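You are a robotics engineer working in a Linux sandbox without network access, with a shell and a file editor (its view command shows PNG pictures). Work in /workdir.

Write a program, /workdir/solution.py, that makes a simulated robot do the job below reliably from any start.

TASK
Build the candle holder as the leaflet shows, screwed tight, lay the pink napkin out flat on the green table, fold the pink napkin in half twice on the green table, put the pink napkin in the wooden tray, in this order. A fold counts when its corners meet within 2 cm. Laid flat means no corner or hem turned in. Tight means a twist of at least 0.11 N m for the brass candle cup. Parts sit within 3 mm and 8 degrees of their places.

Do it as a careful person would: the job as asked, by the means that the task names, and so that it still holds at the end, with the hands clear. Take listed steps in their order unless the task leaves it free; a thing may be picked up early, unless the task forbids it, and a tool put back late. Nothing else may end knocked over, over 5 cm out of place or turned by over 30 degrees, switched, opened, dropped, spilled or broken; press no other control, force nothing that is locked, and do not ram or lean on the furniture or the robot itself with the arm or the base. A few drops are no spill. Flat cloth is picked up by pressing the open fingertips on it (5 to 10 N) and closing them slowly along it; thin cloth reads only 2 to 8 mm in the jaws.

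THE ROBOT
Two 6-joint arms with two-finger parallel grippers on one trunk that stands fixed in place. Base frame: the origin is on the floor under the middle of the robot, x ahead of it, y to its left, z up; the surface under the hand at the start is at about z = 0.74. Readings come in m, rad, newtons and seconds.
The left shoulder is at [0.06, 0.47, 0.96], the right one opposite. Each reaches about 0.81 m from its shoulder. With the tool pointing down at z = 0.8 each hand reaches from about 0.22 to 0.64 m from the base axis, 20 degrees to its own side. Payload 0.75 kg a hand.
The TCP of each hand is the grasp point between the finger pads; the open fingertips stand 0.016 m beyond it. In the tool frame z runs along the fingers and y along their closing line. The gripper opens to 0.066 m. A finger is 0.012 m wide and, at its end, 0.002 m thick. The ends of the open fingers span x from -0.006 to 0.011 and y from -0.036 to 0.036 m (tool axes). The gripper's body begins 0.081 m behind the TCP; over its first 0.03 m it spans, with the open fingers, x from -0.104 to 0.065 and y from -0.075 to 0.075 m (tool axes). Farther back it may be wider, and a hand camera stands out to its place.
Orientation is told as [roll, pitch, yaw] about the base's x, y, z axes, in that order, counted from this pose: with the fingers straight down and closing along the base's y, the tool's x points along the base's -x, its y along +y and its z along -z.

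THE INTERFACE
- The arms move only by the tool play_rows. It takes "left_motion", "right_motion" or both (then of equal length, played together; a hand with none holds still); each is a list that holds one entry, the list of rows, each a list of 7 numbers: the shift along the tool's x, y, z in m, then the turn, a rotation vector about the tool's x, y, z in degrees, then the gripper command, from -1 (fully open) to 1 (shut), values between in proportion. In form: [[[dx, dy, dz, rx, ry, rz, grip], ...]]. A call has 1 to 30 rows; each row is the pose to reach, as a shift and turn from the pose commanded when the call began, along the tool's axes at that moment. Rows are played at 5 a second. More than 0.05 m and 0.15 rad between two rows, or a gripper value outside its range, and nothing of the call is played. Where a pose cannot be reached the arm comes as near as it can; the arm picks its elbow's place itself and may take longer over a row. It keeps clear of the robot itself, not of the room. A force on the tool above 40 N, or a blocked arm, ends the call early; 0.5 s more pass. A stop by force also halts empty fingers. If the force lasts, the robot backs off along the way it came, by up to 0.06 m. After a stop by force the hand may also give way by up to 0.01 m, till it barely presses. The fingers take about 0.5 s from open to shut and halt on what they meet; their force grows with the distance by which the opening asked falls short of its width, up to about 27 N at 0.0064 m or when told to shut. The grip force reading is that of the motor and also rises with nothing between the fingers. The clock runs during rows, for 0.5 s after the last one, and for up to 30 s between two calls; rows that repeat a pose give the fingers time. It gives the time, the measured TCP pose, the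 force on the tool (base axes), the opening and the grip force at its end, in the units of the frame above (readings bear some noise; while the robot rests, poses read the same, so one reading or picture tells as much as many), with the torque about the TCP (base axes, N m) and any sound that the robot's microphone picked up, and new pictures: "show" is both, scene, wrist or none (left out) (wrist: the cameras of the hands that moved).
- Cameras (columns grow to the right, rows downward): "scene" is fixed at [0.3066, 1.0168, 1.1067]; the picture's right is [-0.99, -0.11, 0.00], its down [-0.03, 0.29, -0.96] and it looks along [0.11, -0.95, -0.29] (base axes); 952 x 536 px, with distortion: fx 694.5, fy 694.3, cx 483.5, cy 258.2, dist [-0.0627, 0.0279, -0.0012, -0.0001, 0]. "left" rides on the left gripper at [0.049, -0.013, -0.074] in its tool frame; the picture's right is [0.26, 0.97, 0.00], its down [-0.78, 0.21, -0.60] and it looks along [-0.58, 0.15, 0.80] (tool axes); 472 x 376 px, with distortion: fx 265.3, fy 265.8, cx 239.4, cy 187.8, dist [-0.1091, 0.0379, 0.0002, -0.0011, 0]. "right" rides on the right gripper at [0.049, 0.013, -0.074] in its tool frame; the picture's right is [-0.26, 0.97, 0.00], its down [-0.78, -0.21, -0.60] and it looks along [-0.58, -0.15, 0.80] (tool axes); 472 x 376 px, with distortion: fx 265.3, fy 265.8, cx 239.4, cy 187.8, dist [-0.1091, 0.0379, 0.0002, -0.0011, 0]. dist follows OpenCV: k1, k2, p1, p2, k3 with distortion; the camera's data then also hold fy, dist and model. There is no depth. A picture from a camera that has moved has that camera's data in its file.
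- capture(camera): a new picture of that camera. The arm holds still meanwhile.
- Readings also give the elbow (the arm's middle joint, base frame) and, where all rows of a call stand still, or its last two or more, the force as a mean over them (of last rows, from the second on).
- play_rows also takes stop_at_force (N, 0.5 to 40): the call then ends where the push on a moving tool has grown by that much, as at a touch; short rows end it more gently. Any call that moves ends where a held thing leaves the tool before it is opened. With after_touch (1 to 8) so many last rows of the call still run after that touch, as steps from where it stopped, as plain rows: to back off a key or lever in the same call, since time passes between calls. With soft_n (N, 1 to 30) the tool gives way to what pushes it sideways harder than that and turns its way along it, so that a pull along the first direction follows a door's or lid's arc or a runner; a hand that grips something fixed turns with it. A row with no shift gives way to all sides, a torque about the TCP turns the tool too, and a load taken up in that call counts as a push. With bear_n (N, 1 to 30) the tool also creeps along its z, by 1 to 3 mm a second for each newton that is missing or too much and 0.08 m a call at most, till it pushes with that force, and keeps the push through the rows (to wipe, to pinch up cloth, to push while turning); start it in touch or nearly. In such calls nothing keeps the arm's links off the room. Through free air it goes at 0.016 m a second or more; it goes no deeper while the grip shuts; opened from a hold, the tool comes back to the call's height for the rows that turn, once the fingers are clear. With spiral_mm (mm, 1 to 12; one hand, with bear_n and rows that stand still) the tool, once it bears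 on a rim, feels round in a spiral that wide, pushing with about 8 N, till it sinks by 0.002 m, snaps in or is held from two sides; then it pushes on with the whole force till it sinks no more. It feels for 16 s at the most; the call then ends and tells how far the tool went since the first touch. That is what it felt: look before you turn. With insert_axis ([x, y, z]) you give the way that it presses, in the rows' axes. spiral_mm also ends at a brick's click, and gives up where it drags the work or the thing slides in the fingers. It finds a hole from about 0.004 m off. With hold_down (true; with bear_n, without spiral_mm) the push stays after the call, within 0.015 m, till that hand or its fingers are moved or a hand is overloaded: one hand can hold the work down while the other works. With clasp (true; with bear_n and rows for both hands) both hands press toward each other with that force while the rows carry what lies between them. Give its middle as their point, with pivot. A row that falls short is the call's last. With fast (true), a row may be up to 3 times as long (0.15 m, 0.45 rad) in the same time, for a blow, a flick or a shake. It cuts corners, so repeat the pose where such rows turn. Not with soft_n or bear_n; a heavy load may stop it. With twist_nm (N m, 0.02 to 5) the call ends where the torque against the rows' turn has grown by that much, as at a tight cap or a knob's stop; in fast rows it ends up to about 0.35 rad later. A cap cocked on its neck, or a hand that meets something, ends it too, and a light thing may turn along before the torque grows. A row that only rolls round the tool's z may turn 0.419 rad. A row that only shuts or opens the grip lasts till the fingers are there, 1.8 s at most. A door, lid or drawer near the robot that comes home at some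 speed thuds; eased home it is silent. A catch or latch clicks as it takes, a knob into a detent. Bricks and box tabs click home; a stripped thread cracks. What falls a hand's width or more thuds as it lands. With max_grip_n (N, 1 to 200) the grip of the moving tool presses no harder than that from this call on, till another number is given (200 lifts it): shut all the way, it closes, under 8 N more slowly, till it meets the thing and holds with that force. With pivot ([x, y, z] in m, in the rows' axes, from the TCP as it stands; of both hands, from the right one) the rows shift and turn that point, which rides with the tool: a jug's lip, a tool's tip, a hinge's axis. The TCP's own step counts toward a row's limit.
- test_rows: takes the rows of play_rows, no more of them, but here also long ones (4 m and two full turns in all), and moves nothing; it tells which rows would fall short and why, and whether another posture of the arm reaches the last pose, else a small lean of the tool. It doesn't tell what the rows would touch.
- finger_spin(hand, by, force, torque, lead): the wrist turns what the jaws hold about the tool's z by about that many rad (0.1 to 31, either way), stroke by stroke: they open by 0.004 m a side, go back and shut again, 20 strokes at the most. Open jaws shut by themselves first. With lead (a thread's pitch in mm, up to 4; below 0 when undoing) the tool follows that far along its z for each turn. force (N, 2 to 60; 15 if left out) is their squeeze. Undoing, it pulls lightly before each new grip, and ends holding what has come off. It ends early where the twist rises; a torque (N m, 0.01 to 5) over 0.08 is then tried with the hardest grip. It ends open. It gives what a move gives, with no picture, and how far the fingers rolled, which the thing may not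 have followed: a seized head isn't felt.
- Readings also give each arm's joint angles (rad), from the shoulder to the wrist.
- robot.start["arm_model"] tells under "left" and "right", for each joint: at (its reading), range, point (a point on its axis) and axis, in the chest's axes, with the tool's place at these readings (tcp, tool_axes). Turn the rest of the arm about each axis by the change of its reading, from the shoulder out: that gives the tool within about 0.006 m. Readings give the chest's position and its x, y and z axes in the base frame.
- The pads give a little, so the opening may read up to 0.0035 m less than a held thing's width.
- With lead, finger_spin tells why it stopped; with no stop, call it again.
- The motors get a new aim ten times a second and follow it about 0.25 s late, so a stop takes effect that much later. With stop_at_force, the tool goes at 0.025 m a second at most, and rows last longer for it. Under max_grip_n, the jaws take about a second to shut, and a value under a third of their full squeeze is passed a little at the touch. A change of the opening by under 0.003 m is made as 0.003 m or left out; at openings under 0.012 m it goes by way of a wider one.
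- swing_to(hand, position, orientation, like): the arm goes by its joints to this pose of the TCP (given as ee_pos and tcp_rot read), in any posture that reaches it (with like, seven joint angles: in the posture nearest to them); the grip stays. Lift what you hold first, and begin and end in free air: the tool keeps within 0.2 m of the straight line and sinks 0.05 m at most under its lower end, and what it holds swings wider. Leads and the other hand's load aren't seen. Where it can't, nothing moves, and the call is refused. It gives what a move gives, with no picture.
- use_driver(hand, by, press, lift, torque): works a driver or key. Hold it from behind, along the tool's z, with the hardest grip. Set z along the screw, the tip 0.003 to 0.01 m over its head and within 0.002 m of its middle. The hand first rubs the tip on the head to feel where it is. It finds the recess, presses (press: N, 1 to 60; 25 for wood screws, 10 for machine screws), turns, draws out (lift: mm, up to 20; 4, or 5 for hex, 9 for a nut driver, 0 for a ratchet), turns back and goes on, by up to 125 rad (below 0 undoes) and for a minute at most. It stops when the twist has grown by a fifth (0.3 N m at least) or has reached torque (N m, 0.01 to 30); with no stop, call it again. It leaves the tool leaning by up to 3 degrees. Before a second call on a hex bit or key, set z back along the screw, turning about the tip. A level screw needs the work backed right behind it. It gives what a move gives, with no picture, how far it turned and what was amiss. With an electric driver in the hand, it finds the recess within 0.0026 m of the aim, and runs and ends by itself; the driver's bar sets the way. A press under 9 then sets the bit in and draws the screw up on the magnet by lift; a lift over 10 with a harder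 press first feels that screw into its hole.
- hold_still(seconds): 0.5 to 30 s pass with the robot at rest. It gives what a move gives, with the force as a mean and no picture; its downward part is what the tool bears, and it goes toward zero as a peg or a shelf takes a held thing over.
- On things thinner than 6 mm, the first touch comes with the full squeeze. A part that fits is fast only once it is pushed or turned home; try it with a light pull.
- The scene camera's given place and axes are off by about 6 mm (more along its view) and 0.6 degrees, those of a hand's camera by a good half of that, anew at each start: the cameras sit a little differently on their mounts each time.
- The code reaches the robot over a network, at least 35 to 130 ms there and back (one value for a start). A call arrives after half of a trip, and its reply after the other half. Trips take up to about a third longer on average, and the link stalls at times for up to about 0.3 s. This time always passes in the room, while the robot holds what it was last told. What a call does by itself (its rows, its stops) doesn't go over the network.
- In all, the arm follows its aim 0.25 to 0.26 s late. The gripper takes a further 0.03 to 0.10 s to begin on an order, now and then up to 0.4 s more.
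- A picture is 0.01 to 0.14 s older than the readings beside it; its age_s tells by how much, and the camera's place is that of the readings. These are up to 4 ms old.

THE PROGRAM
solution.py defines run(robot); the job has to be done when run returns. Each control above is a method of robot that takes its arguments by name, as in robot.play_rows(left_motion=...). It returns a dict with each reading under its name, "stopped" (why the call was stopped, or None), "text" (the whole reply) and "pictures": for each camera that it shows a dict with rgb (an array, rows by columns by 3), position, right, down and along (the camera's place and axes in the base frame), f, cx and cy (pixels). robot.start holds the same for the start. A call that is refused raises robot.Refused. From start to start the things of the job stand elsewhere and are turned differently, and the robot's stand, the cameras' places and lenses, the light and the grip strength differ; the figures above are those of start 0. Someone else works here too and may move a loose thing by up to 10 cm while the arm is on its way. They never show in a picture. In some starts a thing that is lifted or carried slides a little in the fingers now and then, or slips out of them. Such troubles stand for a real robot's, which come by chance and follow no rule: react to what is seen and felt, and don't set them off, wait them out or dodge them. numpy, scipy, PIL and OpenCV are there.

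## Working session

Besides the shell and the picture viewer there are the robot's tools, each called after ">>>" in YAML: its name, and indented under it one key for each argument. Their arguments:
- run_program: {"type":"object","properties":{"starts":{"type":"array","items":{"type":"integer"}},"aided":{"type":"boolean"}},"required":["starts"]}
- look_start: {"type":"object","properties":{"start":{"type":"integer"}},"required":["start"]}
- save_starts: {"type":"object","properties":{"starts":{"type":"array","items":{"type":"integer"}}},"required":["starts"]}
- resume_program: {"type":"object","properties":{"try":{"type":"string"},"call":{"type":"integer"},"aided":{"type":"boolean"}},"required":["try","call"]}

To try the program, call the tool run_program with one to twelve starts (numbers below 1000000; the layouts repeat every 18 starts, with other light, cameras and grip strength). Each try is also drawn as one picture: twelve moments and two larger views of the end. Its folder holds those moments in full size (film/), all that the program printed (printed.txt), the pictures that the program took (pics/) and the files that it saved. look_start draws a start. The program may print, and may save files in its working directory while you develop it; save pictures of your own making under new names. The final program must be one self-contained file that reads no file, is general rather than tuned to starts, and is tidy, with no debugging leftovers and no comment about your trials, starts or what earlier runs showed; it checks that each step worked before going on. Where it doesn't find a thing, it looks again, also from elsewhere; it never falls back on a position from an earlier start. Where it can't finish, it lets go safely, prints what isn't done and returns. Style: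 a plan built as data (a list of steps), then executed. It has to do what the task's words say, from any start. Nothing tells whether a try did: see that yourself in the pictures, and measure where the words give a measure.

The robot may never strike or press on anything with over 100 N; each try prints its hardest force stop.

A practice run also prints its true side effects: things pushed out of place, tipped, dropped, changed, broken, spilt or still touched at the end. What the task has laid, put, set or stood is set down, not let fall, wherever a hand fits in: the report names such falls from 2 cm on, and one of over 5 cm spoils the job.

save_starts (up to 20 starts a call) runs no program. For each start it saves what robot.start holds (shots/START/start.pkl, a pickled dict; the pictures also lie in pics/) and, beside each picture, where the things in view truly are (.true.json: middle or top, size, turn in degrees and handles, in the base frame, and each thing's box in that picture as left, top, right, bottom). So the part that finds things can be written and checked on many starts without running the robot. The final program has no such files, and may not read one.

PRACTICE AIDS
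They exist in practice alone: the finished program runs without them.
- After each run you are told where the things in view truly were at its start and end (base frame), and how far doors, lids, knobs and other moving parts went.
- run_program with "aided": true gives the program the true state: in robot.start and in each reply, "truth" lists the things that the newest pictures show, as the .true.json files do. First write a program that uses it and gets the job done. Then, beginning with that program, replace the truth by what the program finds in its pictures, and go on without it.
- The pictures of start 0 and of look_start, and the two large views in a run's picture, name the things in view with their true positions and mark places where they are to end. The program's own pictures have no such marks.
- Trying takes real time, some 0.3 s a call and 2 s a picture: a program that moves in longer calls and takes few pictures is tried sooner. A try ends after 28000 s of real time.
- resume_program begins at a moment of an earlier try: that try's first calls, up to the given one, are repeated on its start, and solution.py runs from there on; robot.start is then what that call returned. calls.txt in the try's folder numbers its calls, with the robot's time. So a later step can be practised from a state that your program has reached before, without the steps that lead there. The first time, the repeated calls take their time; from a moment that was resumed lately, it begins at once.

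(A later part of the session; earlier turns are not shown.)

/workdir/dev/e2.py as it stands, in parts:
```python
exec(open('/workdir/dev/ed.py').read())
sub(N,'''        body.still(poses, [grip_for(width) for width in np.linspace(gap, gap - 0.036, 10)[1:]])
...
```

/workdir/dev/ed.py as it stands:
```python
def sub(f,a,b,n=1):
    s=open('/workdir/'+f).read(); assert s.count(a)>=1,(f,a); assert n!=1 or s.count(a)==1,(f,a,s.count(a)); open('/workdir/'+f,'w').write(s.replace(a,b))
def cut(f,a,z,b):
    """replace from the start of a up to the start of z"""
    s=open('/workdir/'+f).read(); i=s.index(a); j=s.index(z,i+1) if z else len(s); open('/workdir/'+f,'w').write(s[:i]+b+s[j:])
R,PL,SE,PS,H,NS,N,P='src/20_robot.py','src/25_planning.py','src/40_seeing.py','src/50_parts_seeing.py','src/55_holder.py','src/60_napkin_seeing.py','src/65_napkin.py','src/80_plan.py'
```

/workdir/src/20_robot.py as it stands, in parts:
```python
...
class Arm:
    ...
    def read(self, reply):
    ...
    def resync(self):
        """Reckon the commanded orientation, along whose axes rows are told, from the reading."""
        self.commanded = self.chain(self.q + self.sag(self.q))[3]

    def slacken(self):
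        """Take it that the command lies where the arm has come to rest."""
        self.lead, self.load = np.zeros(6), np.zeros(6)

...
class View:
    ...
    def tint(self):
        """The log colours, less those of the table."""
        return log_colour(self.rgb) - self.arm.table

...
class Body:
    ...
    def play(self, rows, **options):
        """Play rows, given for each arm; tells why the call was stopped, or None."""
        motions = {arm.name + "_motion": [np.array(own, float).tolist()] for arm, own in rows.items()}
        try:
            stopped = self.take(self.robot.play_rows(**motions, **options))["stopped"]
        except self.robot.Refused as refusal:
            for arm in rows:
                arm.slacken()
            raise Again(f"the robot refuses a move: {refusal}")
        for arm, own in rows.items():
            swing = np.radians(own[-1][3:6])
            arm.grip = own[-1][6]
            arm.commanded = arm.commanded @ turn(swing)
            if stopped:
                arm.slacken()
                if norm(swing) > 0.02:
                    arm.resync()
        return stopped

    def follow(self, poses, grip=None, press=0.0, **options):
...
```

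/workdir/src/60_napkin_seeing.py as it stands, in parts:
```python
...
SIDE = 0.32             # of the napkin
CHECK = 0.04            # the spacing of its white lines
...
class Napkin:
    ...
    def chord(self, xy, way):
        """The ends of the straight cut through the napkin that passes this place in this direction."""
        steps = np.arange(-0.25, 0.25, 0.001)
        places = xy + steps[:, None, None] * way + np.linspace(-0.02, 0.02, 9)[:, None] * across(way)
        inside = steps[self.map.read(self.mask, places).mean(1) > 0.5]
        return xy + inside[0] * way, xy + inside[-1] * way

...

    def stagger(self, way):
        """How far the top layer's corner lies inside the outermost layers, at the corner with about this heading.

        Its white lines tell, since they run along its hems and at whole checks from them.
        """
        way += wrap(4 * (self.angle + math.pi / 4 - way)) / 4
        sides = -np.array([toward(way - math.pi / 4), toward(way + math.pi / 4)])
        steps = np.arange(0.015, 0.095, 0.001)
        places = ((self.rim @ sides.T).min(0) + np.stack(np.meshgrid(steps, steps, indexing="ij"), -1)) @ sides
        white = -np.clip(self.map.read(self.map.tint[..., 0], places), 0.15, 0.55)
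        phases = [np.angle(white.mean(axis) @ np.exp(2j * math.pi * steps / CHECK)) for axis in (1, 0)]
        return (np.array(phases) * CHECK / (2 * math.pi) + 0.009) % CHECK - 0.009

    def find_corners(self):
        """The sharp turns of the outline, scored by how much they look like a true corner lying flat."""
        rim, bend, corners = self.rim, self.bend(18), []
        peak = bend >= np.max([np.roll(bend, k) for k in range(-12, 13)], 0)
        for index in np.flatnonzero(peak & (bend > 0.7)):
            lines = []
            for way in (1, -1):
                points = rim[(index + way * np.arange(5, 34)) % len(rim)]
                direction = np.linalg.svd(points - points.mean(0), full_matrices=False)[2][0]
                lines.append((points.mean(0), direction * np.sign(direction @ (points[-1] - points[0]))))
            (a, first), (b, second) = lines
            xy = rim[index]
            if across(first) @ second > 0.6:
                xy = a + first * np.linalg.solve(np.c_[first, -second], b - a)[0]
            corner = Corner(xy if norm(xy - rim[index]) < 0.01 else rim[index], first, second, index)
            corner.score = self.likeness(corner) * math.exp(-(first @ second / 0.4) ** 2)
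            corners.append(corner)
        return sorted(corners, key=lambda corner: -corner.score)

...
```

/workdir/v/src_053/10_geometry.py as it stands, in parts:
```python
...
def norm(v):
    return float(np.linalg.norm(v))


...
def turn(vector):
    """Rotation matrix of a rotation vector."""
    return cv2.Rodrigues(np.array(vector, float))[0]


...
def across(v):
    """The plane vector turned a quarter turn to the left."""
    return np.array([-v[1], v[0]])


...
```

```bash
cd /workdir; cat dev/devtools.py dev/z2.py | cut -c1-220; cat dev/ed.py
```

```text
# ---- development only ----
import pickle, time, os, sys
np.set_printoptions(precision=4, suppress=True, linewidth=170)
_LOG=open('dev.txt','w') if os.path.exists('.link') else sys.stdout
def say(*a):
    print(*a,file=_LOG,flush=True)
class Recorder:
    def __init__(s,robot):
        s._r=robot; s.start=robot.start; s.Refused=robot.Refused; s.n=0; s.truth={}; s._t(robot.start)
        s.f=open('log.pkl','wb'); pickle.dump(('start',{},robot.start),s.f); s.t0=time.time(); s.time=robot.start.get('t',0)
    def _t(s,r):
        for t in r.get('truth') or []:
            if 'centre' in t: s.truth[t['name']]=t
    def __getattr__(s,name):
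        def call(**kw):
            r=getattr(s._r,name)(**kw); s.n+=1; s._t(r); s.time=r.get('t',s.time)
            r2=dict(r)
            if r.get('pictures'):
                r2['pictures']={c:{**p,'rgb':cv2.imencode('.png',p['rgb'])[1]} for c,p in r['pictures'].items()}
            pickle.dump((name,kw,r2),s.f); s.f.flush()
            if name!='capture':
                hs=[h for h in('left','right') if h+'_motion' in kw or kw.get('hand')==h]
                say(f"  [{s.n}] t={s.time:.1f} rt={time.time()-s.t0:.0f} {name}",{k:v for k,v in kw.items() if 'motion' not in k} or '',*[f"{h[0]}:{len(kw.get(h+'_motion',[[]])[0])} {r[h+'_ee_pos']} F{r[h+'_force']} Tz{r
            else: say(f"  [{s.n}] capture {kw['camera']}")
            return r
        return call
def read_log(path):
    out=[]
    with open(path+'/log.pkl','rb') as f:
        while True:
            try: x=pickle.load(f)
            except Exception: break
            if isinstance(x,list): return x
            for p in (x[2].get('pictures') or {}).values():
                if p['rgb'].ndim<3: p['rgb']=cv2.imdecode(p['rgb'],1)
            out.append(x)
    return out
class Replay:
    def __init__(s,start): s.start=start
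def logged_views(path):
    L=read_log(path); body=Body(Replay(L[0][2])); V=[]
    for n,(name,kw,r) in enumerate(L):
        if 'left_ee_pos' in r: body.take(r)
        for c,p in (r.get('pictures') or {}).items():
            v=View(p,{'left':body.left,'right':body.right}.get(c)); v.n=n; v.cam=c; v.raw=p; v.truth={t['name']:t for t in r.get('truth') or [] if 'centre' in t}; V.append(v)
    return L,body,V
def dev_key(robot):
    return os.path.basename(os.getcwd()).split('_start')[1].split('_')[0]
def dev_cal(robot, body):
    """calibrate, or load the calibration when resumed"""
    f=f'/workdir/dev/cal/{dev_key(robot)}.pkl'
    if robot.start['t']>0.5 or (os.path.exists(f) and globals().get('SKIP_CAL')):
        for a,c in zip(body.arms,pickle.load(open(f,'rb'))): a.offsets,a.mount,_,a.table=c
        return
    views,spots,share,unsure=calibrate(body); say('cal',len(spots),share,np.degrees(unsure))
    for a in body.arms: say(np.degrees(a.offsets),a.mount)
    pickle.dump([(a.offsets,a.mount,0,a.table) for a in body.arms],open(f,'wb'))
def load_cal(body,key,V=()):
    for a,c in zip(body.arms,pickle.load(open(f'/workdir/dev/cal/{key}.pkl','rb'))): a.offsets,a.mount,_,a.table=c
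    for v in V: v.place()
def map_image(top):
    t=top.tint; g=t[...,2]-(t[...,0]+t[...,1])/3
    im=np.clip(np.exp(np.dstack([g+t[...,1]-0.1,g,g+t[...,0]-0.1]))*150,0,255).astype(np.uint8)*top.known[...,None].astype(np.uint8)
    return np.ascontiguousarray(im[::-1,::-1])
def map_px(top,xy):
    p=(np.asarray(xy)[...,:2]-top.origin)/top.step; n=len(top.xy)
    return np.round(np.stack([n-1-p[...,1],n-1-p[...,0]],-1)).astype(np.int32)
def draw_napkin(nap,truth=None,marks=()):
    top=nap.map; im=map_image(top); P=lambda xy:tuple(int(x) for x in map_px(top,xy))
    cv2.polylines(im,[map_px(top,nap.rim)],True,(255,120,0),1)
    for c in nap.corners:
        for d in (c.first,c.second): cv2.line(im,P(c.xy),P(c.xy+0.02*d),(0,0,0),1)
        cv2.putText(im,f'{c.score:.2f}',P(c.xy-0.02*unit(c.first+c.second)+[0,0.012]),0,0.4,(0,0,160),1)
    if truth:
        for k,c in enumerate(truth['own_corners']): cv2.circle(im,P(c),2,(0,255,255),-1); cv2.putText(im,str(k),P(c),0,0.4,(0,255,255),1)
    for m in marks: cv2.circle(im,P(m),3,(0,200,0),-1)
    return im
TRUE_NAMES={'birch foot':'birch foot','leaf collar':'teal leaf collar','berry ring':'red berry ring','drip dish':'brass drip dish','candle cup':'brass candle cup','candle':'short red candle'}
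def true_of(body,part):
    t=body.robot.truth.get(TRUE_NAMES[part.name])
    return np.array(t['centre'])-[0,0,TABLE_Z+part.height/2] if t else np.zeros(3)
def dev_survey(run):
    """views and spots of an earlier try's look round"""
    L,b,V=logged_views('/workdir/runs/'+run); load_cal(b,run.split('start')[1],V)
    vs=[v for v in V if v.arm and 0<v.n<28]
    return vs,adjust(vs,find_tracks(vs),b.arms)[0]
def dev_steps(b,steps):
    try:
        for f in steps:
            for k in range(6):
                try:
                    if k: b.recover()
                    f(); break
                except Again as e: say('W AGAIN',e)
            else: raise Failed('tries')
    except Failed as e: say('W FAILED',e); print('failed',e)
def dev_corners(body):
    if not body.robot.truth: return ''
    body.view(); return [[round(x*1000) for x in (c[0],c[1],c[2]-TABLE_Z)] for c in body.robot.truth['pink napkin']['own_corners']]
def dev_look(f):
    n=f.napkin; r=f.body.robot; t=r.truth.get('pink napkin')
    cv2.imwrite(f'nap{r.n:03d}.png',draw_napkin(n,t,n.quad))
    say('LOOK',r.n,'rt',round(time.time()-r.t0),'area',round(n.area/SIDE**2,3),(n.sides*1000).round(),(n.diagonals*1000).round(),(n.sizes*1000).round(),(n.missing*1000).round(),n.whole,*([t['lies_open'],t['top_z'],[[roun
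    if time.time()-r.t0>r.__dict__.get('limit',1e9): raise Late()
def dev_variant(body): return VARIANTS.get(int(dev_key(body.robot)),0)
VARIANTS={}
def dev_save(robot,room,b,f):
    d=dict(places={p.name:v for p,v in room.places.items()},built=[p.name for p in room.built],leaflet=room.leaflet and (room.leaflet.middle,room.leaflet.axes,room.leaflet.half),tray=room.tray,edge=room.edge,space=room.s
    pickle.dump(d,open(f'state{robot.n:03d}.pkl','wb'))
def dev_restore(body,path):
    d=pickle.load(open('/workdir/runs/'+path,'rb')); P={p.name:p for p in PARTS}
    room=Room.__new__(Room); room.places={P[n]:v for n,v in d['places'].items()}; room.built=[P[n] for n in d['built']]; room.leaflet=d['leaflet'] and Box(*d['leaflet'])
    room.tray,room.edge,room.space=d['tray'],d['edge'],d['space']; room.map=Map.__new__(Map); room.map.step=0.004; room.map.xy=np.array([-0.1,-0.55])+0.004*np.stack(np.mgrid[:300,:300],-1)
    b=Builder(body,room); b.level=d['level']; f=Folder.__new__(Folder); f.body,f.room,f.site,f.swept=body,room,d['site'],d['hem'] if isinstance(d['hem'],list) else [FAR]; f.napkin=Napkin.__new__(Napkin); f.napkin.centre=
    return room,b,f
def dev_execute(robot,room,b,f,plan,limit=1e9):
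    def wrap_(step,act=None):
        act=step.action
        def go():
            dev_save(robot,room,b,f); act()
        step.action=go
    for s in plan: wrap_(s)
    robot.limit=limit
    try: left=execute(plan)
    except Late: left=['late']
    say('W LEFT',left); print('left:',left[:1],'rt',round(time.time()-robot.t0))
class Late(Exception): pass
def dev_lays(f,poses,site,least):
    if least<0.002 or not f.body.robot.truth: return
    d=np.r_[toward(site[1]),0]; sh=lambda P,w,h=0:{a:(p[0]+w*d+h*UP,p[1]) for a,p in P.items()}
    say('W B push back'); f.carry([sh(poses[-1],0.015)],0.05)
    say('W C no drag'); f.carry([poses[-2],sh(poses[-4],-0.02)],0.12,rest=3); f.carry([sh(poses[-3],-0.03),sh(poses[-2],-0.003),poses[-1]],0.1)
    say('W D again'); f.carry([poses[-2],poses[-4]],0.12,rest=3); f.carry(poses[-3:],0.1)
def dev_clear(body,room,b):
    arm=body.left; ty=room.tray[0][1]+0.335 if room.tray else 0
    def true_places():
        body.view()
        for p in PARTS: room.places[p]=true_of(body,p)[:2]
    true_places()
    for _ in range(6):
        near=[p for p in PARTS if room.places[p][1]-p.radius<0.285]
        if not near: break
        p=max(near,key=lambda p:room.places[p][1]); x,y=room.places[p]
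        rot=attitude(-math.pi/2); g=grip_for(min(1.3*p.radius,0.06))
        a=arm.reaching(at((x,y-p.radius-0.02),0.004),rot); z=arm.reaching(at((x,0.30+0.3*p.radius),0.004),rot)
        body.travel({arm:raised(a,0.11)},grip=g); body.go(arm,a); body.go(arm,z,speed=0.1); body.go(arm,raised(z,0.11))
        true_places()
    say('W cleared',{p.name:room.places[p].round(2).tolist() for p in PARTS})
    body.travel({arm:park_pose(arm)})
def dev_setup(robot,clear=True):
    robot=Recorder(robot); body=Body(robot); key=dev_key(robot); f0=f'/workdir/dev/cal/room{key}.pkl'
    if os.path.exists(f0):
        load_cal(body,key); room,b,f=dev_restore(body,f'../dev/cal/room{key}.pkl')
        if robot.start['t']<0.5: body.travel({arm:park_pose(arm) for arm in body.arms})
    else:
        views,spots,share,unsure=calibrate(body)
        pickle.dump([(a.offsets,a.mount,0,a.table) for a in body.arms],open(f'/workdir/dev/cal/{key}.pkl','wb'))
        room=Room(views,spots); b=Builder(body,room); f=Folder(body,room,views); del views
        body.travel({arm:park_pose(arm) for arm in body.arms})
        if not room.tray: f.find_tray()
        dev_save(robot,room,b,f); open(f0,'wb').write(open(f'state{robot.n:03d}.pkl','rb').read())
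    if clear and robot.start['t']<0.5: dev_clear(body,room,b)
    return robot,body,room,b,f
def sub(f,a,b,n=1):
    s=open('/workdir/'+f).read(); assert s.count(a)>=1,(f,a); assert n!=1 or s.count(a)==1,(f,a,s.count(a)); open('/workdir/'+f,'w').write(s.replace(a,b))
def cut(f,a,z,b):
    """replace from the start of a up to the start of z"""
    s=open('/workdir/'+f).read(); i=s.index(a); j=s.index(z,i+1) if z else len(s); open('/workdir/'+f,'w').write(s[:i]+b+s[j:])
R,PL,SE,PS,H,NS,N,P='src/20_robot.py','src/25_planning.py','src/40_seeing.py','src/50_parts_seeing.py','src/55_holder.py','src/60_napkin_seeing.py','src/65_napkin.py','src/80_plan.py'
```

```bash
cd /workdir; cat dev/lib.py | cut -c1-250; ls dev; cat dev/fake.py | cut -c1-250; cat dev/z0d.py dev/z0.py | cut -c1-250; cat src/40_seeing.py
```

```text
import glob
exec(''.join(open(f).read() for f in sorted(glob.glob('/workdir/src/*.py'))+['/workdir/dev/devtools.py']))
import sys; sys.path.insert(0,"/workdir/dev")
from mont import mont
def bgr(x): return np.ascontiguousarray(x[:,:,::-1])
ba.py
ba2.py
base0.py
c1.py
c2.py
c3.py
cal
cal15.pkl
cal16.pkl
cal2.pkl
cal6.pkl
camu.py
cl.py
count
d1.py
d10.py
d11.py
d12.py
d2.py
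d3.py
d4.py
d5.py
d6.py
d7.py
d8.py
d9.py
devtools.py
e1.py
e2.py
ed.py
f1.py
f11.py
f2.py
f3.py
f4.py
f5.py
f6.py
f7.py
f8.py
f9.py
fake.py
fr.py
g1.py
g10.py
g11.py
g12.py
g13.py
g14.py
g2.py
g3.py
g4.py
g5.py
g6.py
g7.py
g8.py
g9.py
h1.py
h2.py
h3.py
h4.py
h5.py
h6.py
k1.py
k2.py
k3.py
k4.py
layouts.py
lib.py
m1.py
mk.sh
mont.py
n.sh
n1.py
n2.py
n3.py
n4.py
p1.py
p2.py
p3.py
p4.py
p5.py
p6.py
p7.py
p8.py
p9.py
pics.py
q1.py
q2.py
q3.py
q4.py
q5.py
q6.py
r1.py
r2.py
rep.sh
rep2.sh
rep3.sh
s.py
s2.py
s3.py
show.py
t1.py
t10.py
t11.py
t12.py
t13.py
t14.py
t15.py
t16.py
t2.py
t3.py
t4.py
t5.py
t6.py
t7.py
t8.py
t9.py
tables.pkl
variant.txt
w.sh
w1.py
x1.py
x10.py
x11.py
x2.py
x3.py
x4.py
x5.py
x6.py
x7.py
x8.py
x9.py
y1.py
y2.py
z0.py
z0b.py
z0c.py
z0d.py
z1.py
z10.py
z11.py
z12.py
z2.py
z3.py
z4.py
z5.py
z6.py
z7.py
z8.py
z9.py
"""Dry run: python3 fake.py RUN  -> runs solution.py's run() on a kinematic robot over a flat picture of that run's table."""
import sys, os, shutil
run=sys.argv[1]; key=run.split('_start')[1]
d=f'/workdir/v/fake_start{key}'; shutil.rmtree(d,ignore_errors=True); os.makedirs(d); os.chdir(d)
if os.environ.get('QUIET'): open('.link','w')
exec(open('/workdir/solution.py').read().replace("def run(robot)","def run_(robot)"))
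Lg,B0,V0=logged_views('/workdir/runs/'+run); load_cal(B0,key,V0)
wv=[v for v in V0 if v.arm]
sel=[v for v in wv if str(v.n) in sys.argv[2].split(',')] if len(sys.argv)>2 else wv[-2:]
TOP=Map(sel,(0.45,0.1),0.55); TINT=np.where(TOP.known[...,None],TOP.tint,0).astype(np.float32)
class Fake:
    class Refused(Exception): pass
    def __init__(s):
        s.start=Lg[0][2]; s.b=Body(Replay(s.start)); load_cal(s.b,key); s.r=dict(s.start); s.t=0
        s.cmd={a:a.chain(a.q+a.sag(a.q))[2:] for a in s.b.arms}; s.v0={a:[v for v in wv if v.cam==a.name][0] for a in s.b.arms}
        s.truth=sel[-1].truth; s.slack={a:np.zeros(6) for a in s.b.arms}; s.qc={a:a.q+a.sag(a.q) for a in s.b.arms}
    def put(s,a,pos,rot,grip):
        qc=a.solve(pos,rot,s.qc[a]); p,r=a.chain(qc)[2:]
        if norm(p-pos)>0.003: print('!!! short',a.name,pos,norm(p-pos))
        if (qc<a.limits[:,0]).any() or (qc>a.limits[:,1]).any(): print('!!! limit',a.name,qc)
        if pos[2]<0.9 and (pos[0]<0.215 or hand_box((pos+UP*0.012,rot)).gap(STAND)<-0.02): print('!!! stand',a.name,pos)
        s.slack[a]=np.clip(s.slack[a]+qc-s.qc[a],-1.2*a.STICK,1.2*a.STICK); s.qc[a]=qc
        q=qc-a.sag(qc)-s.slack[a]; p,r=a.chain(q)[2:]
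        low=a.chain(q+a.offsets); low=(low[2]+TIP*low[3][:,2])[2]-TABLE_Z
        if low<0: q=a.solve(p-UP*low,r,q); p,r=a.chain(q)[2:]
        m=r@DOWN.T; j=np.array(s.r[a.name+'_joint angles'],float); j[a.JOINTS]=q
        s.r.update({a.name+'_ee_pos':list(p.round(4)),a.name+'_tcp_rot':[math.atan2(m[2,1],m[2,2]),-math.asin(m[2,0]),math.atan2(m[1,0],m[0,0])],a.name+'_joint angles':list(j),a.name+'_width':round(max((1-grip)/2*OPENING,0.002),4)})
        a.read(s.r)
    def reply(s,**kw):
        return {**s.r,'t':s.t,'stopped':None,'text':'','pictures':{},'truth':list(s.truth.values()),**kw}
    def play_rows(s,**kw):
        M={a:np.array(kw[a.name+'_motion'][0]) for a in s.b.arms if a.name+'_motion' in kw}; n=len(next(iter(M.values())))
        assert 1<=n<=30 and all(len(m)==n for m in M.values())
        for a,m in M.items():
            dd=np.diff(np.r_[np.zeros((1,7)),m],axis=0)
            if np.linalg.norm(dd[:,:3],axis=1).max()>0.05 or (np.linalg.norm(np.radians(dd[:,3:6]),axis=1).max()>0.15 and np.abs(m[:,:5]).max()>0): print('!!! REFUSED',np.linalg.norm(dd[:,:3],axis=1).max(),np.linalg.norm(np.radians(dd[:,3:6]),axis=1)
        c0=dict(s.cmd); worst=9
        for k in range(n):
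            for a,m in M.items():
                s.cmd[a]=(c0[a][0]+c0[a][1]@m[k,:3],c0[a][1]@turn(np.radians(m[k,3:6]))); s.put(a,*s.cmd[a],m[k,6])
            worst=min(worst,hand_box(s.b.left.pose).gap(hand_box(s.b.right.pose)))
        if worst<0.005: print('!!! hands gap',worst)
        if 'bear_n' in kw:
            for a,m in M.items():
                s.cmd[a]=(s.cmd[a][0]-UP*min(0.08,a.tip[2]-TABLE_Z+0.008),s.cmd[a][1]); s.put(a,*s.cmd[a],m[-1,6])
        s.t+=0.5+0.2*n
        return s.reply()
    def hold_still(s,seconds): s.t+=seconds; return s.reply()
    def capture(s,camera):
        p=dict([v for v in V0 if v.cam==camera][0].raw)
        if camera!='scene':
            a=s.b.left if camera=='left' else s.b.right; v=s.v0[a]; tcp,tool=v.joints[2:]; pos,rot=a.chain(a.q)[2:]; T=rot@tool.T
            p['position']=pos+T@(v.told[0]-tcp); p['right'],p['down'],p['along']=(T@v.told[1]).T
            w=View(p,a); g=w.ground(np.stack(np.meshgrid(np.arange(w.size[0]),np.arange(w.size[1])),-1).astype(float))
            px=((g[...,:2]-TOP.origin)/TOP.step).astype(np.float32); t=cv2.remap(TINT,px[...,1],px[...,0],cv2.INTER_LINEAR)+a.table
            gg=t[...,2]-(t[...,0]+t[...,1])/3; im=np.clip(np.exp(np.dstack([gg+t[...,0],gg,gg+t[...,1]]))-4,0,255).astype(np.uint8); im[finger_mask(w,0)]=30; p['rgb']=im
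        return s.reply(pictures={camera:p})
run_(Fake())
def run(robot):
    robot=Recorder(robot); body=Body(robot); dev_cal(robot,body)
    views,spots=dev_survey(os.environ['RUN']); room=Room(views,spots); f=Folder(body,room,views); b=Builder(body,room)
    body.move({arm:[park_pose(arm)] for arm in body.arms})
    room.built=list(PARTS); room.places={p:np.array([0.4,room.tray[0][1]+0.72]) for p in PARTS}
    f.choose_site(); f.look(); robot.limit=1e9
    def shape(c,a,hx,hy):
        n=Napkin.__new__(Napkin); n.quad=c+np.array([(-1,1),(-1,-1),(1,-1),(1,1)])*(hx,hy)@turn(UP*a)[:2,:2].T; n.area=4*hx*hy; n.middle,n.angle,n.sizes=fit_rectangle(n.quad); n.centre=c
        n.rim=np.concatenate([np.linspace(p,q,int(norm(p-q)*1000),endpoint=False) for p,q in zip(n.quad,np.roll(n.quad,-1,0))]); n.corners=[]; n.map=Map.__new__(Map); n.map.step=0.001
        n.chord=lambda xy,w:(lambda h:(xy-((xy-c)@w+h)*w,xy+(h-(xy-c)@w)*w))(hx if abs(w@toward(a))>0.7 else hy)
        n.is_flat=lambda l=0:True; n.stagger=lambda w:np.zeros(2); f.napkin=n; return n
    look=f.look; shape(*f.site,0.16,0.16); S=[]; pf=f.lay
    f.lay=lambda p,s:(S.append(s),pf(p,s))[1]
    f.look=lambda c=None:(look(),shape(S[0][0]+[0.004,-0.004],S[0][1]-0.06,0.082,0.163))[1]
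    f.fold_once()
    for k in range(len(KINDS)):
        VARIANTS[int(dev_key(robot))]=k
        try: f.fold_again()
        except Again as e: say('W',e)
def run(robot):
    robot=Recorder(robot); body=Body(robot); dev_cal(robot,body)
    views,spots=dev_survey(os.environ['RUN']); room=Room(views,spots); f=Folder(body,room,views); b=Builder(body,room)
    say('W napkin',f.napkin.centre,f.napkin.area/SIDE**2,room.tray)
    body.move({arm:[park_pose(arm)] for arm in body.arms})
    VARIANTS[int(dev_key(robot))]=int(os.environ.get('VAR',0)); dev_clear(body,room,b); f.uncover(); room.built=list(PARTS); room.places={p:np.array([0.4,room.tray[0][1]+0.72]) for p in PARTS}
    f.choose_site(); f.look(); p=f.plan_sweep(f.hems()); say('W',bool(p)); f.sweep(*p); f.look()
    def shape(c,a,hx,hy):
        n=Napkin.__new__(Napkin); n.quad=c+np.array([(-1,1),(-1,-1),(1,-1),(1,1)])*(hx,hy)@turn(UP*a)[:2,:2].T; n.area=4*hx*hy; n.middle,n.angle,n.sizes=fit_rectangle(n.quad); n.centre=c
        n.rim=np.concatenate([np.linspace(p,q,int(norm(p-q)*1000),endpoint=False) for p,q in zip(n.quad,np.roll(n.quad,-1,0))]); n.corners=[]; n.map=Map.__new__(Map); n.map.step=0.001
        n.chord=lambda xy,w:(lambda h:(xy-((xy-c)@w+h)*w,xy+(h-(xy-c)@w)*w))(hx if abs(w@toward(a))>0.7 else hy)
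        n.is_flat=lambda l=0:True; n.stagger=lambda w:np.zeros(2); f.napkin=n; return n
    shape(*f.site,0.15,0.155); f.sweep(*f.plan_sweep(f.hems())); f.look()
    for ks in ((0,3),(1,2)):
        n=shape(*f.site,0.16,0.16); n.corners=[Corner(n.quad[k],0,0,int(np.linalg.norm(n.rim-n.quad[k],axis=1).argmin())) for k in ks]
        for c in n.corners: c.score=0.8
        f.swept=[FAR]; f.sweep(*f.plan_sweep(f.hems())); f.look()
    for sd in (NEAR,FAR): shape(*f.site,0.15,0.155); f.sweep_out(sd); f.look()
    for q in square(*f.site): f.stroke(q-0.015*unit(q-f.site[0]),unit(q-f.site[0])); f.look()
    f.stretch(*f.hems()[0][1:]); f.look(); f.sweep_out(); f.look()
    shape(*f.site,0.15,0.155); f.square_up(); f.look(); f.fetch(); f.look(); shape(*f.site,0.16,0.16)
    look=f.look; pf=f.fold; S=[]
    def fold(poses,site,least,*a):
        S.append(site); return pf(poses,site,least,*a)
    globals()['DOUBLED']=0.001
    f.fold=fold; f.look=lambda c=None:(look(),shape(*S[-1],0.08,0.16))[1]; f.fold_once()
    f.look=lambda c=None:(look(),shape(*S[-1],0.08,0.08))[1]
    try: f.fold_again()
    except Undone as e: say('W',e)
    f.find_tray()
    try: f.put_in_tray()
    except Again as e: say('W',e)
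    import resource; say('W mem',resource.getrusage(0).ru_maxrss/1000)
# --------------------------------------------------------------------------------------------
# Seeing: colours, and the table top from above
# --------------------------------------------------------------------------------------------

def log_colour(rgb):
    """Red over green, blue over green and brightness, as logarithms."""
    logs = np.log(cv2.GaussianBlur(rgb.astype(np.float32), (0, 0), 0.6) + 4)
    return np.stack([logs[..., 0] - logs[..., 1], logs[..., 2] - logs[..., 1], logs.mean(2)], -1)


def table_colour(views):
    """The log colour of the green table, as the camera of these views renders it."""
    modes = []
    for view in views:
        colours = log_colour(view.rgb)[view.free]
        colours = colours[(colours[:, :2].sum(1) < -0.04) & (colours[:, 2] > np.percentile(colours[:, 2], 30))]
        if len(colours) > 5000:
            counts, reds, blues = np.histogram2d(colours[:, 0], colours[:, 1], 100, [[-0.5, 0.5]] * 2)
            i, j = np.unravel_index(cv2.GaussianBlur(counts, (0, 0), 1.5).argmax(), counts.shape)
            near = np.linalg.norm(colours[:, :2] - [reds[i] + 0.005, blues[j] + 0.005], axis=1) < 0.04
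            modes.append(np.median(colours[near], 0))
    if not modes:
        raise Failed("the green table is not in view")
    return np.median(modes, 0).astype(np.float32)


def near_colour(tint, first, last, within):
    """Which pixels lie within this distance of the stretch of hues from first to last."""
    line = np.subtract(last, first)
    share = np.clip((tint[..., :2] - first) @ line / max(line @ line, 1e-9), 0, 1)
    return np.linalg.norm(tint[..., :2] - first - share[..., None] * line, axis=-1) < within


def is_table(tint):
    return near_colour(tint, (0, 0), (0.02, 0), 0.07) & (tint[..., 2] > -0.9)


def is_pink(tint):
    return near_colour(tint, (0.38, 0.16), (0.5, 0.19), 0.065)


def is_cloth(tint):
    return near_colour(tint, (0.15, 0.07), (0.52, 0.19), 0.075) & (tint[..., 0] > 0.095) & (tint[..., 2] > -1.2)


def disc(radius):
    return cv2.getStructuringElement(cv2.MORPH_ELLIPSE, (2 * radius + 1,) * 2)


def grown(mask, radius):
    """The mask grown by this many pixels, or shrunk if they are below zero."""
    return (cv2.dilate if radius > 0 else cv2.erode)(mask.astype(np.uint8), disc(abs(radius))) > 0


class Map:
    """A square of a level over the table as seen from above; rows run along x and columns along y."""

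    def __init__(self, views, centre, half, height=0.001, step=0.001):
        self.step, self.origin = step, np.asarray(centre)[:2] - half
        count = round(2 * half / step)
        self.xy = self.origin + step * np.stack(np.mgrid[:count, :count], -1)
        points = np.dstack([self.xy, np.full((count, count), TABLE_Z + height)])
        self.tints = np.array([view.sample(view.tint, points) for view in views])
        self.seen = np.array([view.sample(view.free.astype(np.float32), points) > 0.99 for view in views])
        sharpness = np.array([(view.pos[2] - TABLE_Z) / np.linalg.norm(points - view.pos, axis=-1) ** 3 for view in views])
        self.best = (sharpness * self.seen).argmax(0)
        self.tint = np.take_along_axis(self.tints, self.best[None, ..., None], 0)[0]
        self.known = self.seen.any(0)

    def anywhere(self, test):
        """The pixels that pass a colour test in at least one view."""
        return np.any([test(tint) & seen for tint, seen in zip(self.tints, self.seen)], 0)

    def read(self, image, xy):
        """Values of an image of this map at an array of places."""
        pixels = (np.asarray(xy) - self.origin)[..., ::-1] / self.step
        values = pick(np.asarray(image, np.float32), pixels.reshape(1, -1, 2))
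        return values.reshape(pixels.shape[:-1] + np.shape(image)[2:])

    def outline(self, mask):
        """The places along the rim of the mask's largest patch, counterclockwise, one step apart."""
        contours = cv2.findContours(mask.astype(np.uint8), cv2.RETR_EXTERNAL, cv2.CHAIN_APPROX_NONE)[0]
        rim = self.origin + self.step * max(contours, key=cv2.contourArea)[:, 0, ::-1]
        if cv2.contourArea(rim.astype(np.float32), True) < 0:
            rim = rim[::-1]
        rim = sum(np.roll(rim, k, 0) for k in range(-2, 3)) / 5
        rim = np.r_[rim, rim[:1]]
        way = np.r_[0, np.cumsum(np.linalg.norm(np.diff(rim, axis=0), axis=1))]
        return np.stack([np.interp(np.arange(0, way[-1], self.step), way, rim[:, k]) for k in (0, 1)], 1)
```

```bash
cd /workdir; cat src/50_parts_seeing.py src/25_planning.py
```

```text
# --------------------------------------------------------------------------------------------
# Seeing the parts of the candle holder
# --------------------------------------------------------------------------------------------

def is_red(tint):
    return (tint[..., 0] > 0.68) & (tint[..., 1] > -0.25)


def is_teal(tint):
    return (tint[..., 0] < -0.12) & (tint[..., 1] < 0.15)


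def is_brass(tint):
    return (tint[..., 1] < -0.3) & (tint[..., 0] + tint[..., 1] < -0.13)


def is_birch(tint):
    return near_colour(tint, (0.25, -0.2), (0.36, -0.33), 0.08)


@dataclasses.dataclass(eq=False)
class Part:
    """A round part of the holder."""

    name: str
    radius: float
    height: float
    seat: float         # the height of its underside in the finished holder
    width: float        # where it is held
    gap: float          # of the fingers as they go round it
    ledge: float        # the height of what the fingertips then come down on
    hold: float         # and their height as they hold it
    colour: object      # the test for its colour
    shown: list         # rings (height, inner radius, outer radius) that show this colour
    bare: list          # and rings that do not
    profile: list = ()  # heights and radii, if it can fall over

    @property
    def patch(self):
        """A looser shape that fits the part whether it stands or lies."""
        if not self.profile:
            return self
        return dataclasses.replace(self, shown=[(self.radius, 0.0, 0.7 * self.radius)],
                                   bare=[(self.radius, self.height / 2 + 0.009, self.height / 2 + 0.02)])


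FOOT = Part("birch foot", 0.047, 0.059, 0.0, 0.006, 0.03, 0.024, 0.024,
            is_birch, [(0.024, 0.008, 0.044)], [(0.024, 0.046, 0.058)])
COLLAR = Part("leaf collar", 0.056, 0.012, 0.024, 0.018, 0.028, 0.005, 0.005,
              is_teal, [(0.005, 0.0, 0.042)], [(0.005, 0.044, 0.066)])
RING = Part("berry ring", 0.03, 0.012, 0.036, 0.058, OPENING, 0.0, 0.0,
            is_red, [(0.007, 0.015, 0.029)], [(0.012, 0.0, 0.009), (0.006, 0.03, 0.04)])
DISH = Part("drip dish", 0.027, 0.011, 0.048, 0.054, OPENING, 0.0, 0.0,
            is_brass, [(0.001, 0.008, 0.027), (0.011, 0.012, 0.027)], [(0.006, 0.034, 0.044)])
CUP = Part("candle cup", 0.014, 0.03, 0.05, 0.028, 0.044, 0.0, 0.015,
           is_brass, [(0.001, 0.0, 0.0085), (0.011, 0.0, 0.014), (0.03, 0.008, 0.014)], [(0.016, 0.022, 0.034)],
           [(0.0, 0.008), (0.0099, 0.008), (0.01, 0.014), (0.03, 0.014)])
CANDLE = Part("candle", 0.0105, 0.075, 0.06, 0.021, 0.038, 0.0, 0.032,
              is_red, [(h, 0.0, 0.0105) for h in (0.022, 0.045, 0.067)], [(0.055, 0.014, 0.03)],
              [(0.0, 0.009), (0.0015, 0.0105), (0.067, 0.0105), (0.072, 0.007), (0.075, 0.002)])
PARTS = [FOOT, COLLAR, RING, DISH, CUP, CANDLE]


def silhouette(view, foot, axis, profile):
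    """The pixels that a round thing with this profile covers."""
    first = unit(np.cross(axis, [0.6, 0.48, 0.64]))
    angles = np.linspace(0, 2 * math.pi, 20, endpoint=False)[:, None]
    circle = np.cos(angles) * first + np.sin(angles) * np.cross(axis, first)
    pixels = view.project([foot + height * axis + radius * circle for height, radius in profile])
    mask = np.zeros(view.rgb.shape[:2], np.uint8)
    if pixels.min() > -2000:
        for pair in zip(pixels, pixels[1:]):
            cv2.fillConvexPoly(mask, cv2.convexHull(np.round(16 * np.concatenate(pair)).astype(np.int32)), 1, shift=4)
    return mask > 0


def open_to_view(view, covers, others):
    """The pixels that show no finger, nothing of the covers' colours and none of the other things."""
    hidden = grown(grown(np.any([cover(view.tint) for cover in covers], 0), -2), 4)
    for xy, radius, height in others:
        hidden |= silhouette(view, at(xy), UP, [(0, radius + 0.006), (height + 0.003, radius + 0.006)])
    return view.free & ~hidden


def over_table(view):
    """The pixels within the outline of the table top."""
    patches = cv2.findContours(grown(is_table(view.tint) & view.free, -3).astype(np.uint8), cv2.RETR_EXTERNAL, cv2.CHAIN_APPROX_SIMPLE)[0]
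    mask = np.zeros(view.free.shape, np.uint8)
    if patches:
        cv2.fillConvexPoly(mask, cv2.convexHull(max(patches, key=cv2.contourArea)), 1)
    return mask > 0


def find_part(views, part, centre, half, step=0.001, base=0.0, covers=(is_pink,), others=()):
    """The place within a square where the part most likely stands, and how well it fits there, up to 1.

    Its underside is taken to be at the height base. Things of the colours in covers may hide some of it.
    Others, each with its place, radius and height, are not to be mistaken for it.
    """
    border = round(0.07 / step)
    offsets = step * np.linalg.norm(np.mgrid[-border:border + 1, -border:border + 1], axis=0)
    count = 2 * (round(half / step) + border) + 1
    xy = np.asarray(centre)[:2] + step * (np.stack(np.mgrid[:count, :count], -1) - count // 2)
    clear = [open_to_view(view, covers, others) for view in views]
    masks = {colour: [np.dstack([colour(view.tint) & free, free]).astype(np.float32) for view, free in zip(views, clear)]
             for colour in (part.colour, is_table)}

    def share(colour, height, inner, outer, unseen):
        points = np.dstack([xy, np.full((count, count), TABLE_Z + base + height)])
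        both = sum(view.sample(mask, points) for view, mask in zip(views, masks[colour]))
        ring = np.clip(np.minimum(offsets - inner + (inner == 0), outer - offsets) / step + 0.5, 0, 1)
        coloured, seen = cv2.filter2D(both, -1, ring / ring.sum())[border:-border, border:-border].transpose(2, 0, 1)
        return np.clip(np.maximum(coloured + 0.03 * unseen, 0) / (seen + 0.03), 0, 1)

    fit = (np.prod([share(part.colour, *ring, 0) for ring in part.shown], 0) ** (1 / len(part.shown))
           * np.prod([1 - share(part.colour, *ring, 1) ** 1.5 for ring in part.bare], 0))
    if half > 0.05:
        fit *= np.minimum(4 * share(is_table, -base, 0.05, 0.07, 0), 1)
    best = np.unravel_index(cv2.GaussianBlur(fit, (0, 0), 1).argmax(), fit.shape)
    return xy[border:, border:][best], float(fit[best])


def find_stance(view, part, near, others):
    """How a part that can fall over stands or lies near a place: its middle's place, its axis, and the fit."""
    clear = open_to_view(view, (is_pink,), others) & over_table(view)
    clear &= silhouette(view, at(near), UP, [(0, 0.06), (part.height, 0.06)])
    coloured = grown(part.colour(view.tint) & clear, 12) & (np.linalg.norm(view.tint[..., :2], axis=-1) > 0.14)
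    coloured = grown(grown(coloured & clear, 3), -3)

    def pose(guess, lying):
        axis = np.r_[toward(guess[2] / part.height * 2), 0] if lying else UP
        return (at(guess, part.radius) - axis * part.height / 2 if lying else at(guess)), axis

    def overlap(guess, lying):
        drawn = silhouette(view, *pose(guess, lying), part.profile) & clear
        return np.count_nonzero(drawn & coloured) / max(np.count_nonzero(drawn | coloured), 1)

    def refined(guess, lying):
        fit, ways = overlap(guess, lying), np.r_[np.eye(3)[:2 + lying], -np.eye(3)[:2 + lying]]
        for step in (0.012, 0.006, 0.003, 0.0015, 0.0007, 0.0003):
            while (best := max((overlap(guess + step * way, lying), k) for k, way in enumerate(ways)))[0] > fit:
                fit, guess = best[0], guess + step * ways[best[1]]
        return guess[:2], pose(guess, lying)[1], fit

    stances = [refined(np.r_[near, angle * part.height / 2], True) for angle in np.arange(8) * math.pi / 4]
    return max(stances + [refined(np.r_[near, 0], False)], key=lambda stance: stance[2])


def find_leaflet(spots):
    """A box round the leaflet's board, from the spots that lie in one sloping plane; or None."""
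    spots = spots[(np.abs(spots - [0.72, 0.22, 0.89]) < [0.25, 0.45, 0.135]).all(1)]
    if len(spots) < 20:
        return None
    a, b, c = spots[np.random.default_rng(0).integers(len(spots), size=(3, 400))]
    normals = unit(np.cross(b - a, c - a))
    on = (np.abs(spots @ normals.T - dot(normals, a)) < 0.005) & (np.abs(normals[:, 0]) > 0.6)
    board = spots[on[:, on.sum(0).argmax()]]
    if len(board) < 20:
        return None
    normal = np.linalg.svd(board - board.mean(0), full_matrices=False)[2][2]
    level = unit(np.cross(UP, normal))
    axes = np.stack([level, np.cross(normal, level), normal], 1)
    low, high = (board @ axes).min(0), (board @ axes).max(0)
    return Box(axes @ (low + high) / 2, axes, np.maximum((high - low) / 2 + [0.015, 0.06, 0], [0.21, 0.16, 0]))


TRAY = 0.235            # its sides, outside
TRAY_RIM = 0.028        # heights of its rim and its floor
TRAY_FLOOR = 0.005


def is_wood(tint):
    return near_colour(tint, (0.3, -0.12), (0.52, -0.28), 0.1) & (tint[..., 2] < -0.3)


def find_tray(views, centre, colours=(is_wood,)):
    """The tray's centre and heading, if all of it shows in these colours near a place; else None."""
    top = Map(views, centre, 0.32, TRAY_RIM, 0.002)
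    wood = np.any([top.anywhere(colour) for colour in colours], 0) & ~top.anywhere(is_table)
    wood = grown(grown(grown(wood, 2), -10), 8)
    if wood.any():
        centre, angle, sizes = fit_rectangle(top.outline(wood))
        if np.abs(sizes - TRAY).max() < 0.025:
            return centre, angle
    return None


class Room:
    """What stands where on the table."""

    def __init__(self, views, spots):
        self.map = Map(views, (0.5, 0.05), 0.6, step=0.004)
        self.leaflet = find_leaflet(spots)
        self.tray = find_tray(views, (0.5, -0.32))
        self.edge = cv2.convexHull(self.map.outline(grown(grown(self.map.anywhere(is_table), -3), 3)).astype(np.float32))
        self.places, self.built = {}, []
        for part in PARTS:
            self.places[part] = find_part(views, part, (0.48, 0.25), 0.36, 0.003, others=self.others(part))[0]
        bare = self.map.anywhere(is_table)
        for part, xy in self.places.items():
            bare |= np.linalg.norm(self.map.xy - xy, axis=-1) < part.radius + 0.012
        self.space = cv2.distanceTransform(grown(grown(bare, 2), -2).astype(np.uint8), cv2.DIST_L2, 5) * self.map.step

    def things(self, but=None):
        """The place, radius and height of each loose part and of the holder as far as it is built."""
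        things = [(self.places[part], part.radius, part.height) for part in PARTS if part not in self.built + [but]]
        if but not in self.built:
            things += [(self.places[FOOT], part.radius, part.seat + part.height) for part in self.built]
        return things

    def others(self, part):
        """The place, radius and height of the things that a part could be mistaken for."""
        alike = [other for other in self.places if other.colour is part.colour and other is not part]
        return [(self.places[FOOT], other.radius, other.seat + other.height) if other in self.built
                else (self.places[other], other.radius, other.height) for other in alike]

    def boxes(self, but=None):
        """Boxes round all that the hands must keep off."""
        boxes = [slab(xy, 0, (0.9 * radius, 0.9 * radius), height) for xy, radius, height in self.things(but)]
        if self.tray:
            boxes.append(slab(*self.tray, (TRAY / 2, TRAY / 2), TRAY_RIM))
        return boxes + [self.leaflet] * (self.leaflet is not None)

    def clearance(self, centre, angle, half):
        """The room round a rectangle on the table, up to the nearest thing and up to the table's edge."""
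        corners = centre + np.array([(1, 1), (1, -1), (-1, 1), (-1, -1)]) * half @ turn(UP * angle)[:2, :2].T
        return (min(slab(centre, angle, half, 0.02).gap(box) for box in self.boxes()),
                min(cv2.pointPolygonTest(self.edge, tuple(corner), True) for corner in corners))

    def within_tray(self, places):
        """How far inside the tray's outline these places stay."""
        return TRAY / 2 - np.abs((places - self.tray[0]) @ turn(UP * self.tray[1])[:2, :2]).max()

    def floor_at(self, xy, closing):
        """The height of the table or the tray's floor under open fingers, or None if something is in their way."""
        if self.tray and self.within_tray(xy + np.outer([-0.027, 0.027], toward(closing))) > 0.018:
            return TRAY_FLOOR
        return 0.0 if min(self.clearance(xy, closing, (0.027, 0.007))) > 0.003 else None

    def free_spots(self, arm, part, radius, liking):
        """The spots in easy reach, with this much room round them, that a function of places likes best."""
        xy = self.map.xy[::3, ::3][self.space[::3, ::3] > radius + 0.012]
        far = np.linalg.norm(xy - arm.shoulder[:2], axis=1)
        room = np.where((far > 0.27) & (far < 0.53) & (xy[:, 0] > 0.29), 0.03, 0)
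        for place, own, _ in self.things(part):
            room = np.minimum(room, np.linalg.norm(xy - place, axis=1) - own - radius)
        if self.leaflet:
            above = np.c_[xy, np.full(len(xy), TABLE_Z + 0.16)]
            room = np.minimum(room, Box(above, np.eye(3), (0.115, 0.115, 0.04)).gap(self.leaflet))
        order = np.argsort(np.maximum(far - 0.46, 0) - liking(xy) - 3 * room)
        if not (room > 0.008).any():
            raise Failed("there is no room for the " + part.name)
        return xy[order[room[order] > 0.008][:60]]


# --------------------------------------------------------------------------------------------
# Planning how the hands hold cloth
# --------------------------------------------------------------------------------------------

LEANS = np.arange(-1.2, 1.21, 0.1)
LEANED = np.array([attitude(0, lean) for lean in LEANS])


class Station:
    """A place for the fingertips, with their closing line level along a heading or tilted toward it.

    The hand is free to lean about that line, and to tilt by up to slack more or less.
    """

    def __init__(self, tip, closing, tilt=0.0, slack=0.0):
        self.tip, self.closing, self.tilt, self.slack = np.array(tip, float), closing, tilt, slack

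    def choices(self, arm, flip, obstacles):
        """For each lean, the cost, position and orientation of an arm's best pose, with its hand this way round."""
        tilts = np.arange(-self.slack, self.slack + 0.01, 0.15)
        tilts -= tilts[np.abs(tilts).argmin()]
        hinge = np.r_[-across(toward(self.closing)), 0]
        leaned = turn(UP * (self.closing + flip * math.pi / 2)) @ LEANED
        rot = np.array([turn(hinge * (self.tilt + tilt)) for tilt in tilts])[:, None] @ leaned
        pos = tipped(self.tip, rot)[0]
        good = arm.reaches(pos, rot)
        for box in obstacles:
            good[good] = hand_box((pos[good], rot[good])).gap(box) > 0.005
        cost = np.where(good, np.add.outer(1.5 * tilts ** 2, LEANS ** 2) + 0.03 * arm.wrist(pos, rot)[..., 5] ** 2, np.inf)
        best = cost.argmin(0), np.arange(len(LEANS))
        return cost[best], pos[best], rot[best]


def joint_cost(choices):
    """The cost of the arms' choices taken together, by their leans; infinite where the hands would meet."""
    cost = functools.reduce(np.add.outer, [own[0] for own in choices]).copy()
    if len(choices) == 2:
        picks = np.nonzero(np.isfinite(cost))
        first, second = (hand_box((pos[pick], rot[pick])) for (_, pos, rot), pick in zip(choices, picks))
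        cost[picks] += np.where(first.gap(second) > 0.02, 0, np.inf)
    return cost


def plan_hands(stations, obstacles, stiffness):
    """Poses for a list of {arm: Station}: their cost and a list of {arm: pose}, or infinity and None.

    The stiffness weighs how a hand's lean changes from one station to the next.
    """
    arms, best = list(stations[0]), (math.inf, None)
    choices = functools.cache(lambda k, arm, flip: stations[k][arm].choices(arm, flip, obstacles))
    change = stiffness * np.subtract.outer(LEANS, LEANS) ** 2
    for flips in itertools.product((1, -1), repeat=len(arms)):
        totals, reached = [], 0.0
        while len(totals) < len(stations) and np.isfinite(reached).any():
            reached = reached + joint_cost([choices(len(totals), *key) for key in zip(arms, flips)])
            totals.append(reached)
            for _ in arms:
                reached = (reached[..., None] + change).min(-2).T
        if not totals[-1].min() / len(stations) < best[0]:
            continue
        poses, ahead = [], 0.0
        for k in reversed(range(len(stations))):
            picks = np.unravel_index((totals[k] + ahead).argmin(), totals[k].shape)
            ahead = functools.reduce(np.add.outer, [change[pick] for pick in picks])
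            poses.insert(0, {arm: tuple(own[pick] for own in choices(k, arm, flip)[1:]) for arm, flip, pick in zip(arms, flips, picks)})
        if np.abs(np.diff([[arm.wrist(*own[arm])[5] for arm in arms] for own in poses], axis=0)).max(initial=0) < 2:
            best = totals[-1].min() / len(stations), poses
    return best


def in_line(arms, middle, line, span, height, closing, tilt=0.0, slack=0.0):
    """Stations for both hands, a span apart on a line that runs from the right hand to the left."""
    return {arm: Station(at(middle + line * arm.side * span / 2, height), closing, tilt, slack) for arm in arms}


def legs(poses):
    """A list of {arm: pose} as {arm: list of poses}."""
    return {arm: [own[arm] for own in poses] for arm in poses[0]}
```

```bash
cd /workdir; cp -r src v/src_054; python3 - <<'E'
exec(open('/workdir/dev/ed.py').read())
# 1. a stop resets both arms' commands
sub(R,'''            arm.commanded = arm.commanded @ turn(swing)
            if stopped:
                arm.slacken()
                if norm(swing) > 0.02:
                    arm.resync()
        return stopped
''','''            arm.commanded = arm.commanded @ turn(swing)
            if stopped and norm(swing) > 0.02:
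                arm.resync()
        for arm in self.arms if stopped else ():
            arm.slacken()
        return stopped
''')
# 3. lines
cut(NS,'    def stagger(self, way):','    def find_corners(self):','''    def lines_off(self, way):
        """The way from the flat napkin's middle to the nearest white line across this direction."""
        shares, waves = np.linspace(0, 1, 320, endpoint=False), 0
        for aside in np.linspace(-0.12, 0.12, 25):
            first, last = self.chord(self.centre + aside * across(way), way)
            white = -np.clip(self.map.read(self.map.tint[..., 0], first + np.outer(shares, last - first)), 0.15, 0.55)
            waves += white @ np.exp(2j * math.pi * shares * SIDE / CHECK)
        return np.angle(waves) * CHECK / (2 * math.pi)

''')
E
cat dev/n1.py | cut -c1-250; ls runs | grep -E '^05[0-4]' | tr '\n' ' '; grep -nE 'LOOK|STEP|capture (left|right)' runs/054_start4/dev.txt | head -30 | cut -c1-200
```

```text
"""montage of nap pictures: batch start [start..]"""
import cv2,numpy as np,glob,sys
ims=[]
for s in sys.argv[2:]:
    s,_,rng=s.partition(':'); fs=sorted(glob.glob(f'/workdir/runs/{sys.argv[1]}_start{s}/nap*.png'))
    if rng: a,b=map(int,rng.split('-')); fs=[f for f in fs if a<=int(f[-7:-4])<=b]
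    for f in fs:
        im=cv2.imread(f); h=im.shape[0]; k=min(h//2,215); im=cv2.resize(im[h//2-k:h//2+k,h//2-k:h//2+k],(380,380),interpolation=cv2.INTER_AREA); cv2.putText(im,f'{s}:{f[-7:-4]}',(5,15),0,0.5,(255,255,255),1); ims.append(im)
while len(ims)%4: ims.append(ims[0]*0)
cv2.imwrite('/workdir/v/a.png',np.vstack([np.hstack(ims[k:k+4]) for k in range(0,len(ims),4)]))
050_start1 050_start10 050_start11 050_start15 050_start22 050_start29 050_start33 050_start4 050_start40 050_start51 050_start58 050_start69 051_start1 051_start11 051_start112 051_start130 051_start22 051_start29 051_start4 051_start40 051_start47 051_start58 051_start76 051_start94 052_start1 052_start11 052_start112 052_start130 052_start22 052_start29 052_start4 052_start40 052_start47 052_start58 052_start76 052_start94 053_start1 053_start11 053_start112 053_start130 053_start22 053_start29 053_start4 053_start40 053_start47 053_start58 053_start76 053_start94 054_start1 054_start11 054_start112 054_start130 054_start22 054_start29 054_start4 054_start40 054_start47 054_start58 054_start76 054_start94 20:W STEP find room for the napkin
22:W STEP lay the napkin out flat
24:  [20] capture left
25:  [21] capture right
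26:LOOK 21 rt 41 area 0.326 [167. 162. 133. 211.] [243. 232.] [191. 228.] [  6.  40.  12. 125.] True 0.33 0.798 [[406, 96, 1], [459, 38, 4], [405, -79, 1], [290, 142, 1]]
52:  [42] capture left
53:  [43] capture right
54:LOOK 43 rt 138 area 0.965 [298. 305. 313. 314.] [422. 446.] [324. 326.] [8. 2. 1. 9.] True 0.95 0.755 [[525, 245, 10], [557, -73, 1], [233, -103, 1], [226, 208, 1]]
66:  [52] capture left
67:  [53] capture right
68:LOOK 53 rt 158 area 1.007 [311. 318. 315. 319.] [447. 447.] [322. 328.] [ 7.  2.  1. 11.] True 0.99 0.75 [[548, 234, 10], [574, -89, 1], [247, -106, 1], [230, 216, 1]]
69:W STEP fold the napkin in half
73:  [56] capture left
75:  [57] capture right
100:  [76] capture left
101:  [77] capture right
102:LOOK 77 rt 275 area 0.5 [157. 323. 156. 305.] [353. 348.] [160. 329.] [ 1.  0.  2. 10.] True 0.51 0.75 [[494, 237, 10], [569, -74, 2], [569, -77, 1], [499, 238, 1]]
103:W STEP fold the napkin in half again
107:  [80] capture left
109:  [81] capture right
114:  [84] capture left
115:  [85] capture right
124:  [92] capture left
129:  [96] capture left
144:  [108] capture left
145:  [109] capture right
146:LOOK 109 rt 479 area 0.268 [166. 147. 170. 152.] [223. 226.] [178. 166.] [ 1. 17.  5.  2.] True 0.28 0.76 [[559, -10, 1], [576, 5, 1], [575, -6, 1], [561, -17, 1]]
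149:W STEP lay the napkin out flat
151:  [111] capture left
152:  [112] capture right
```

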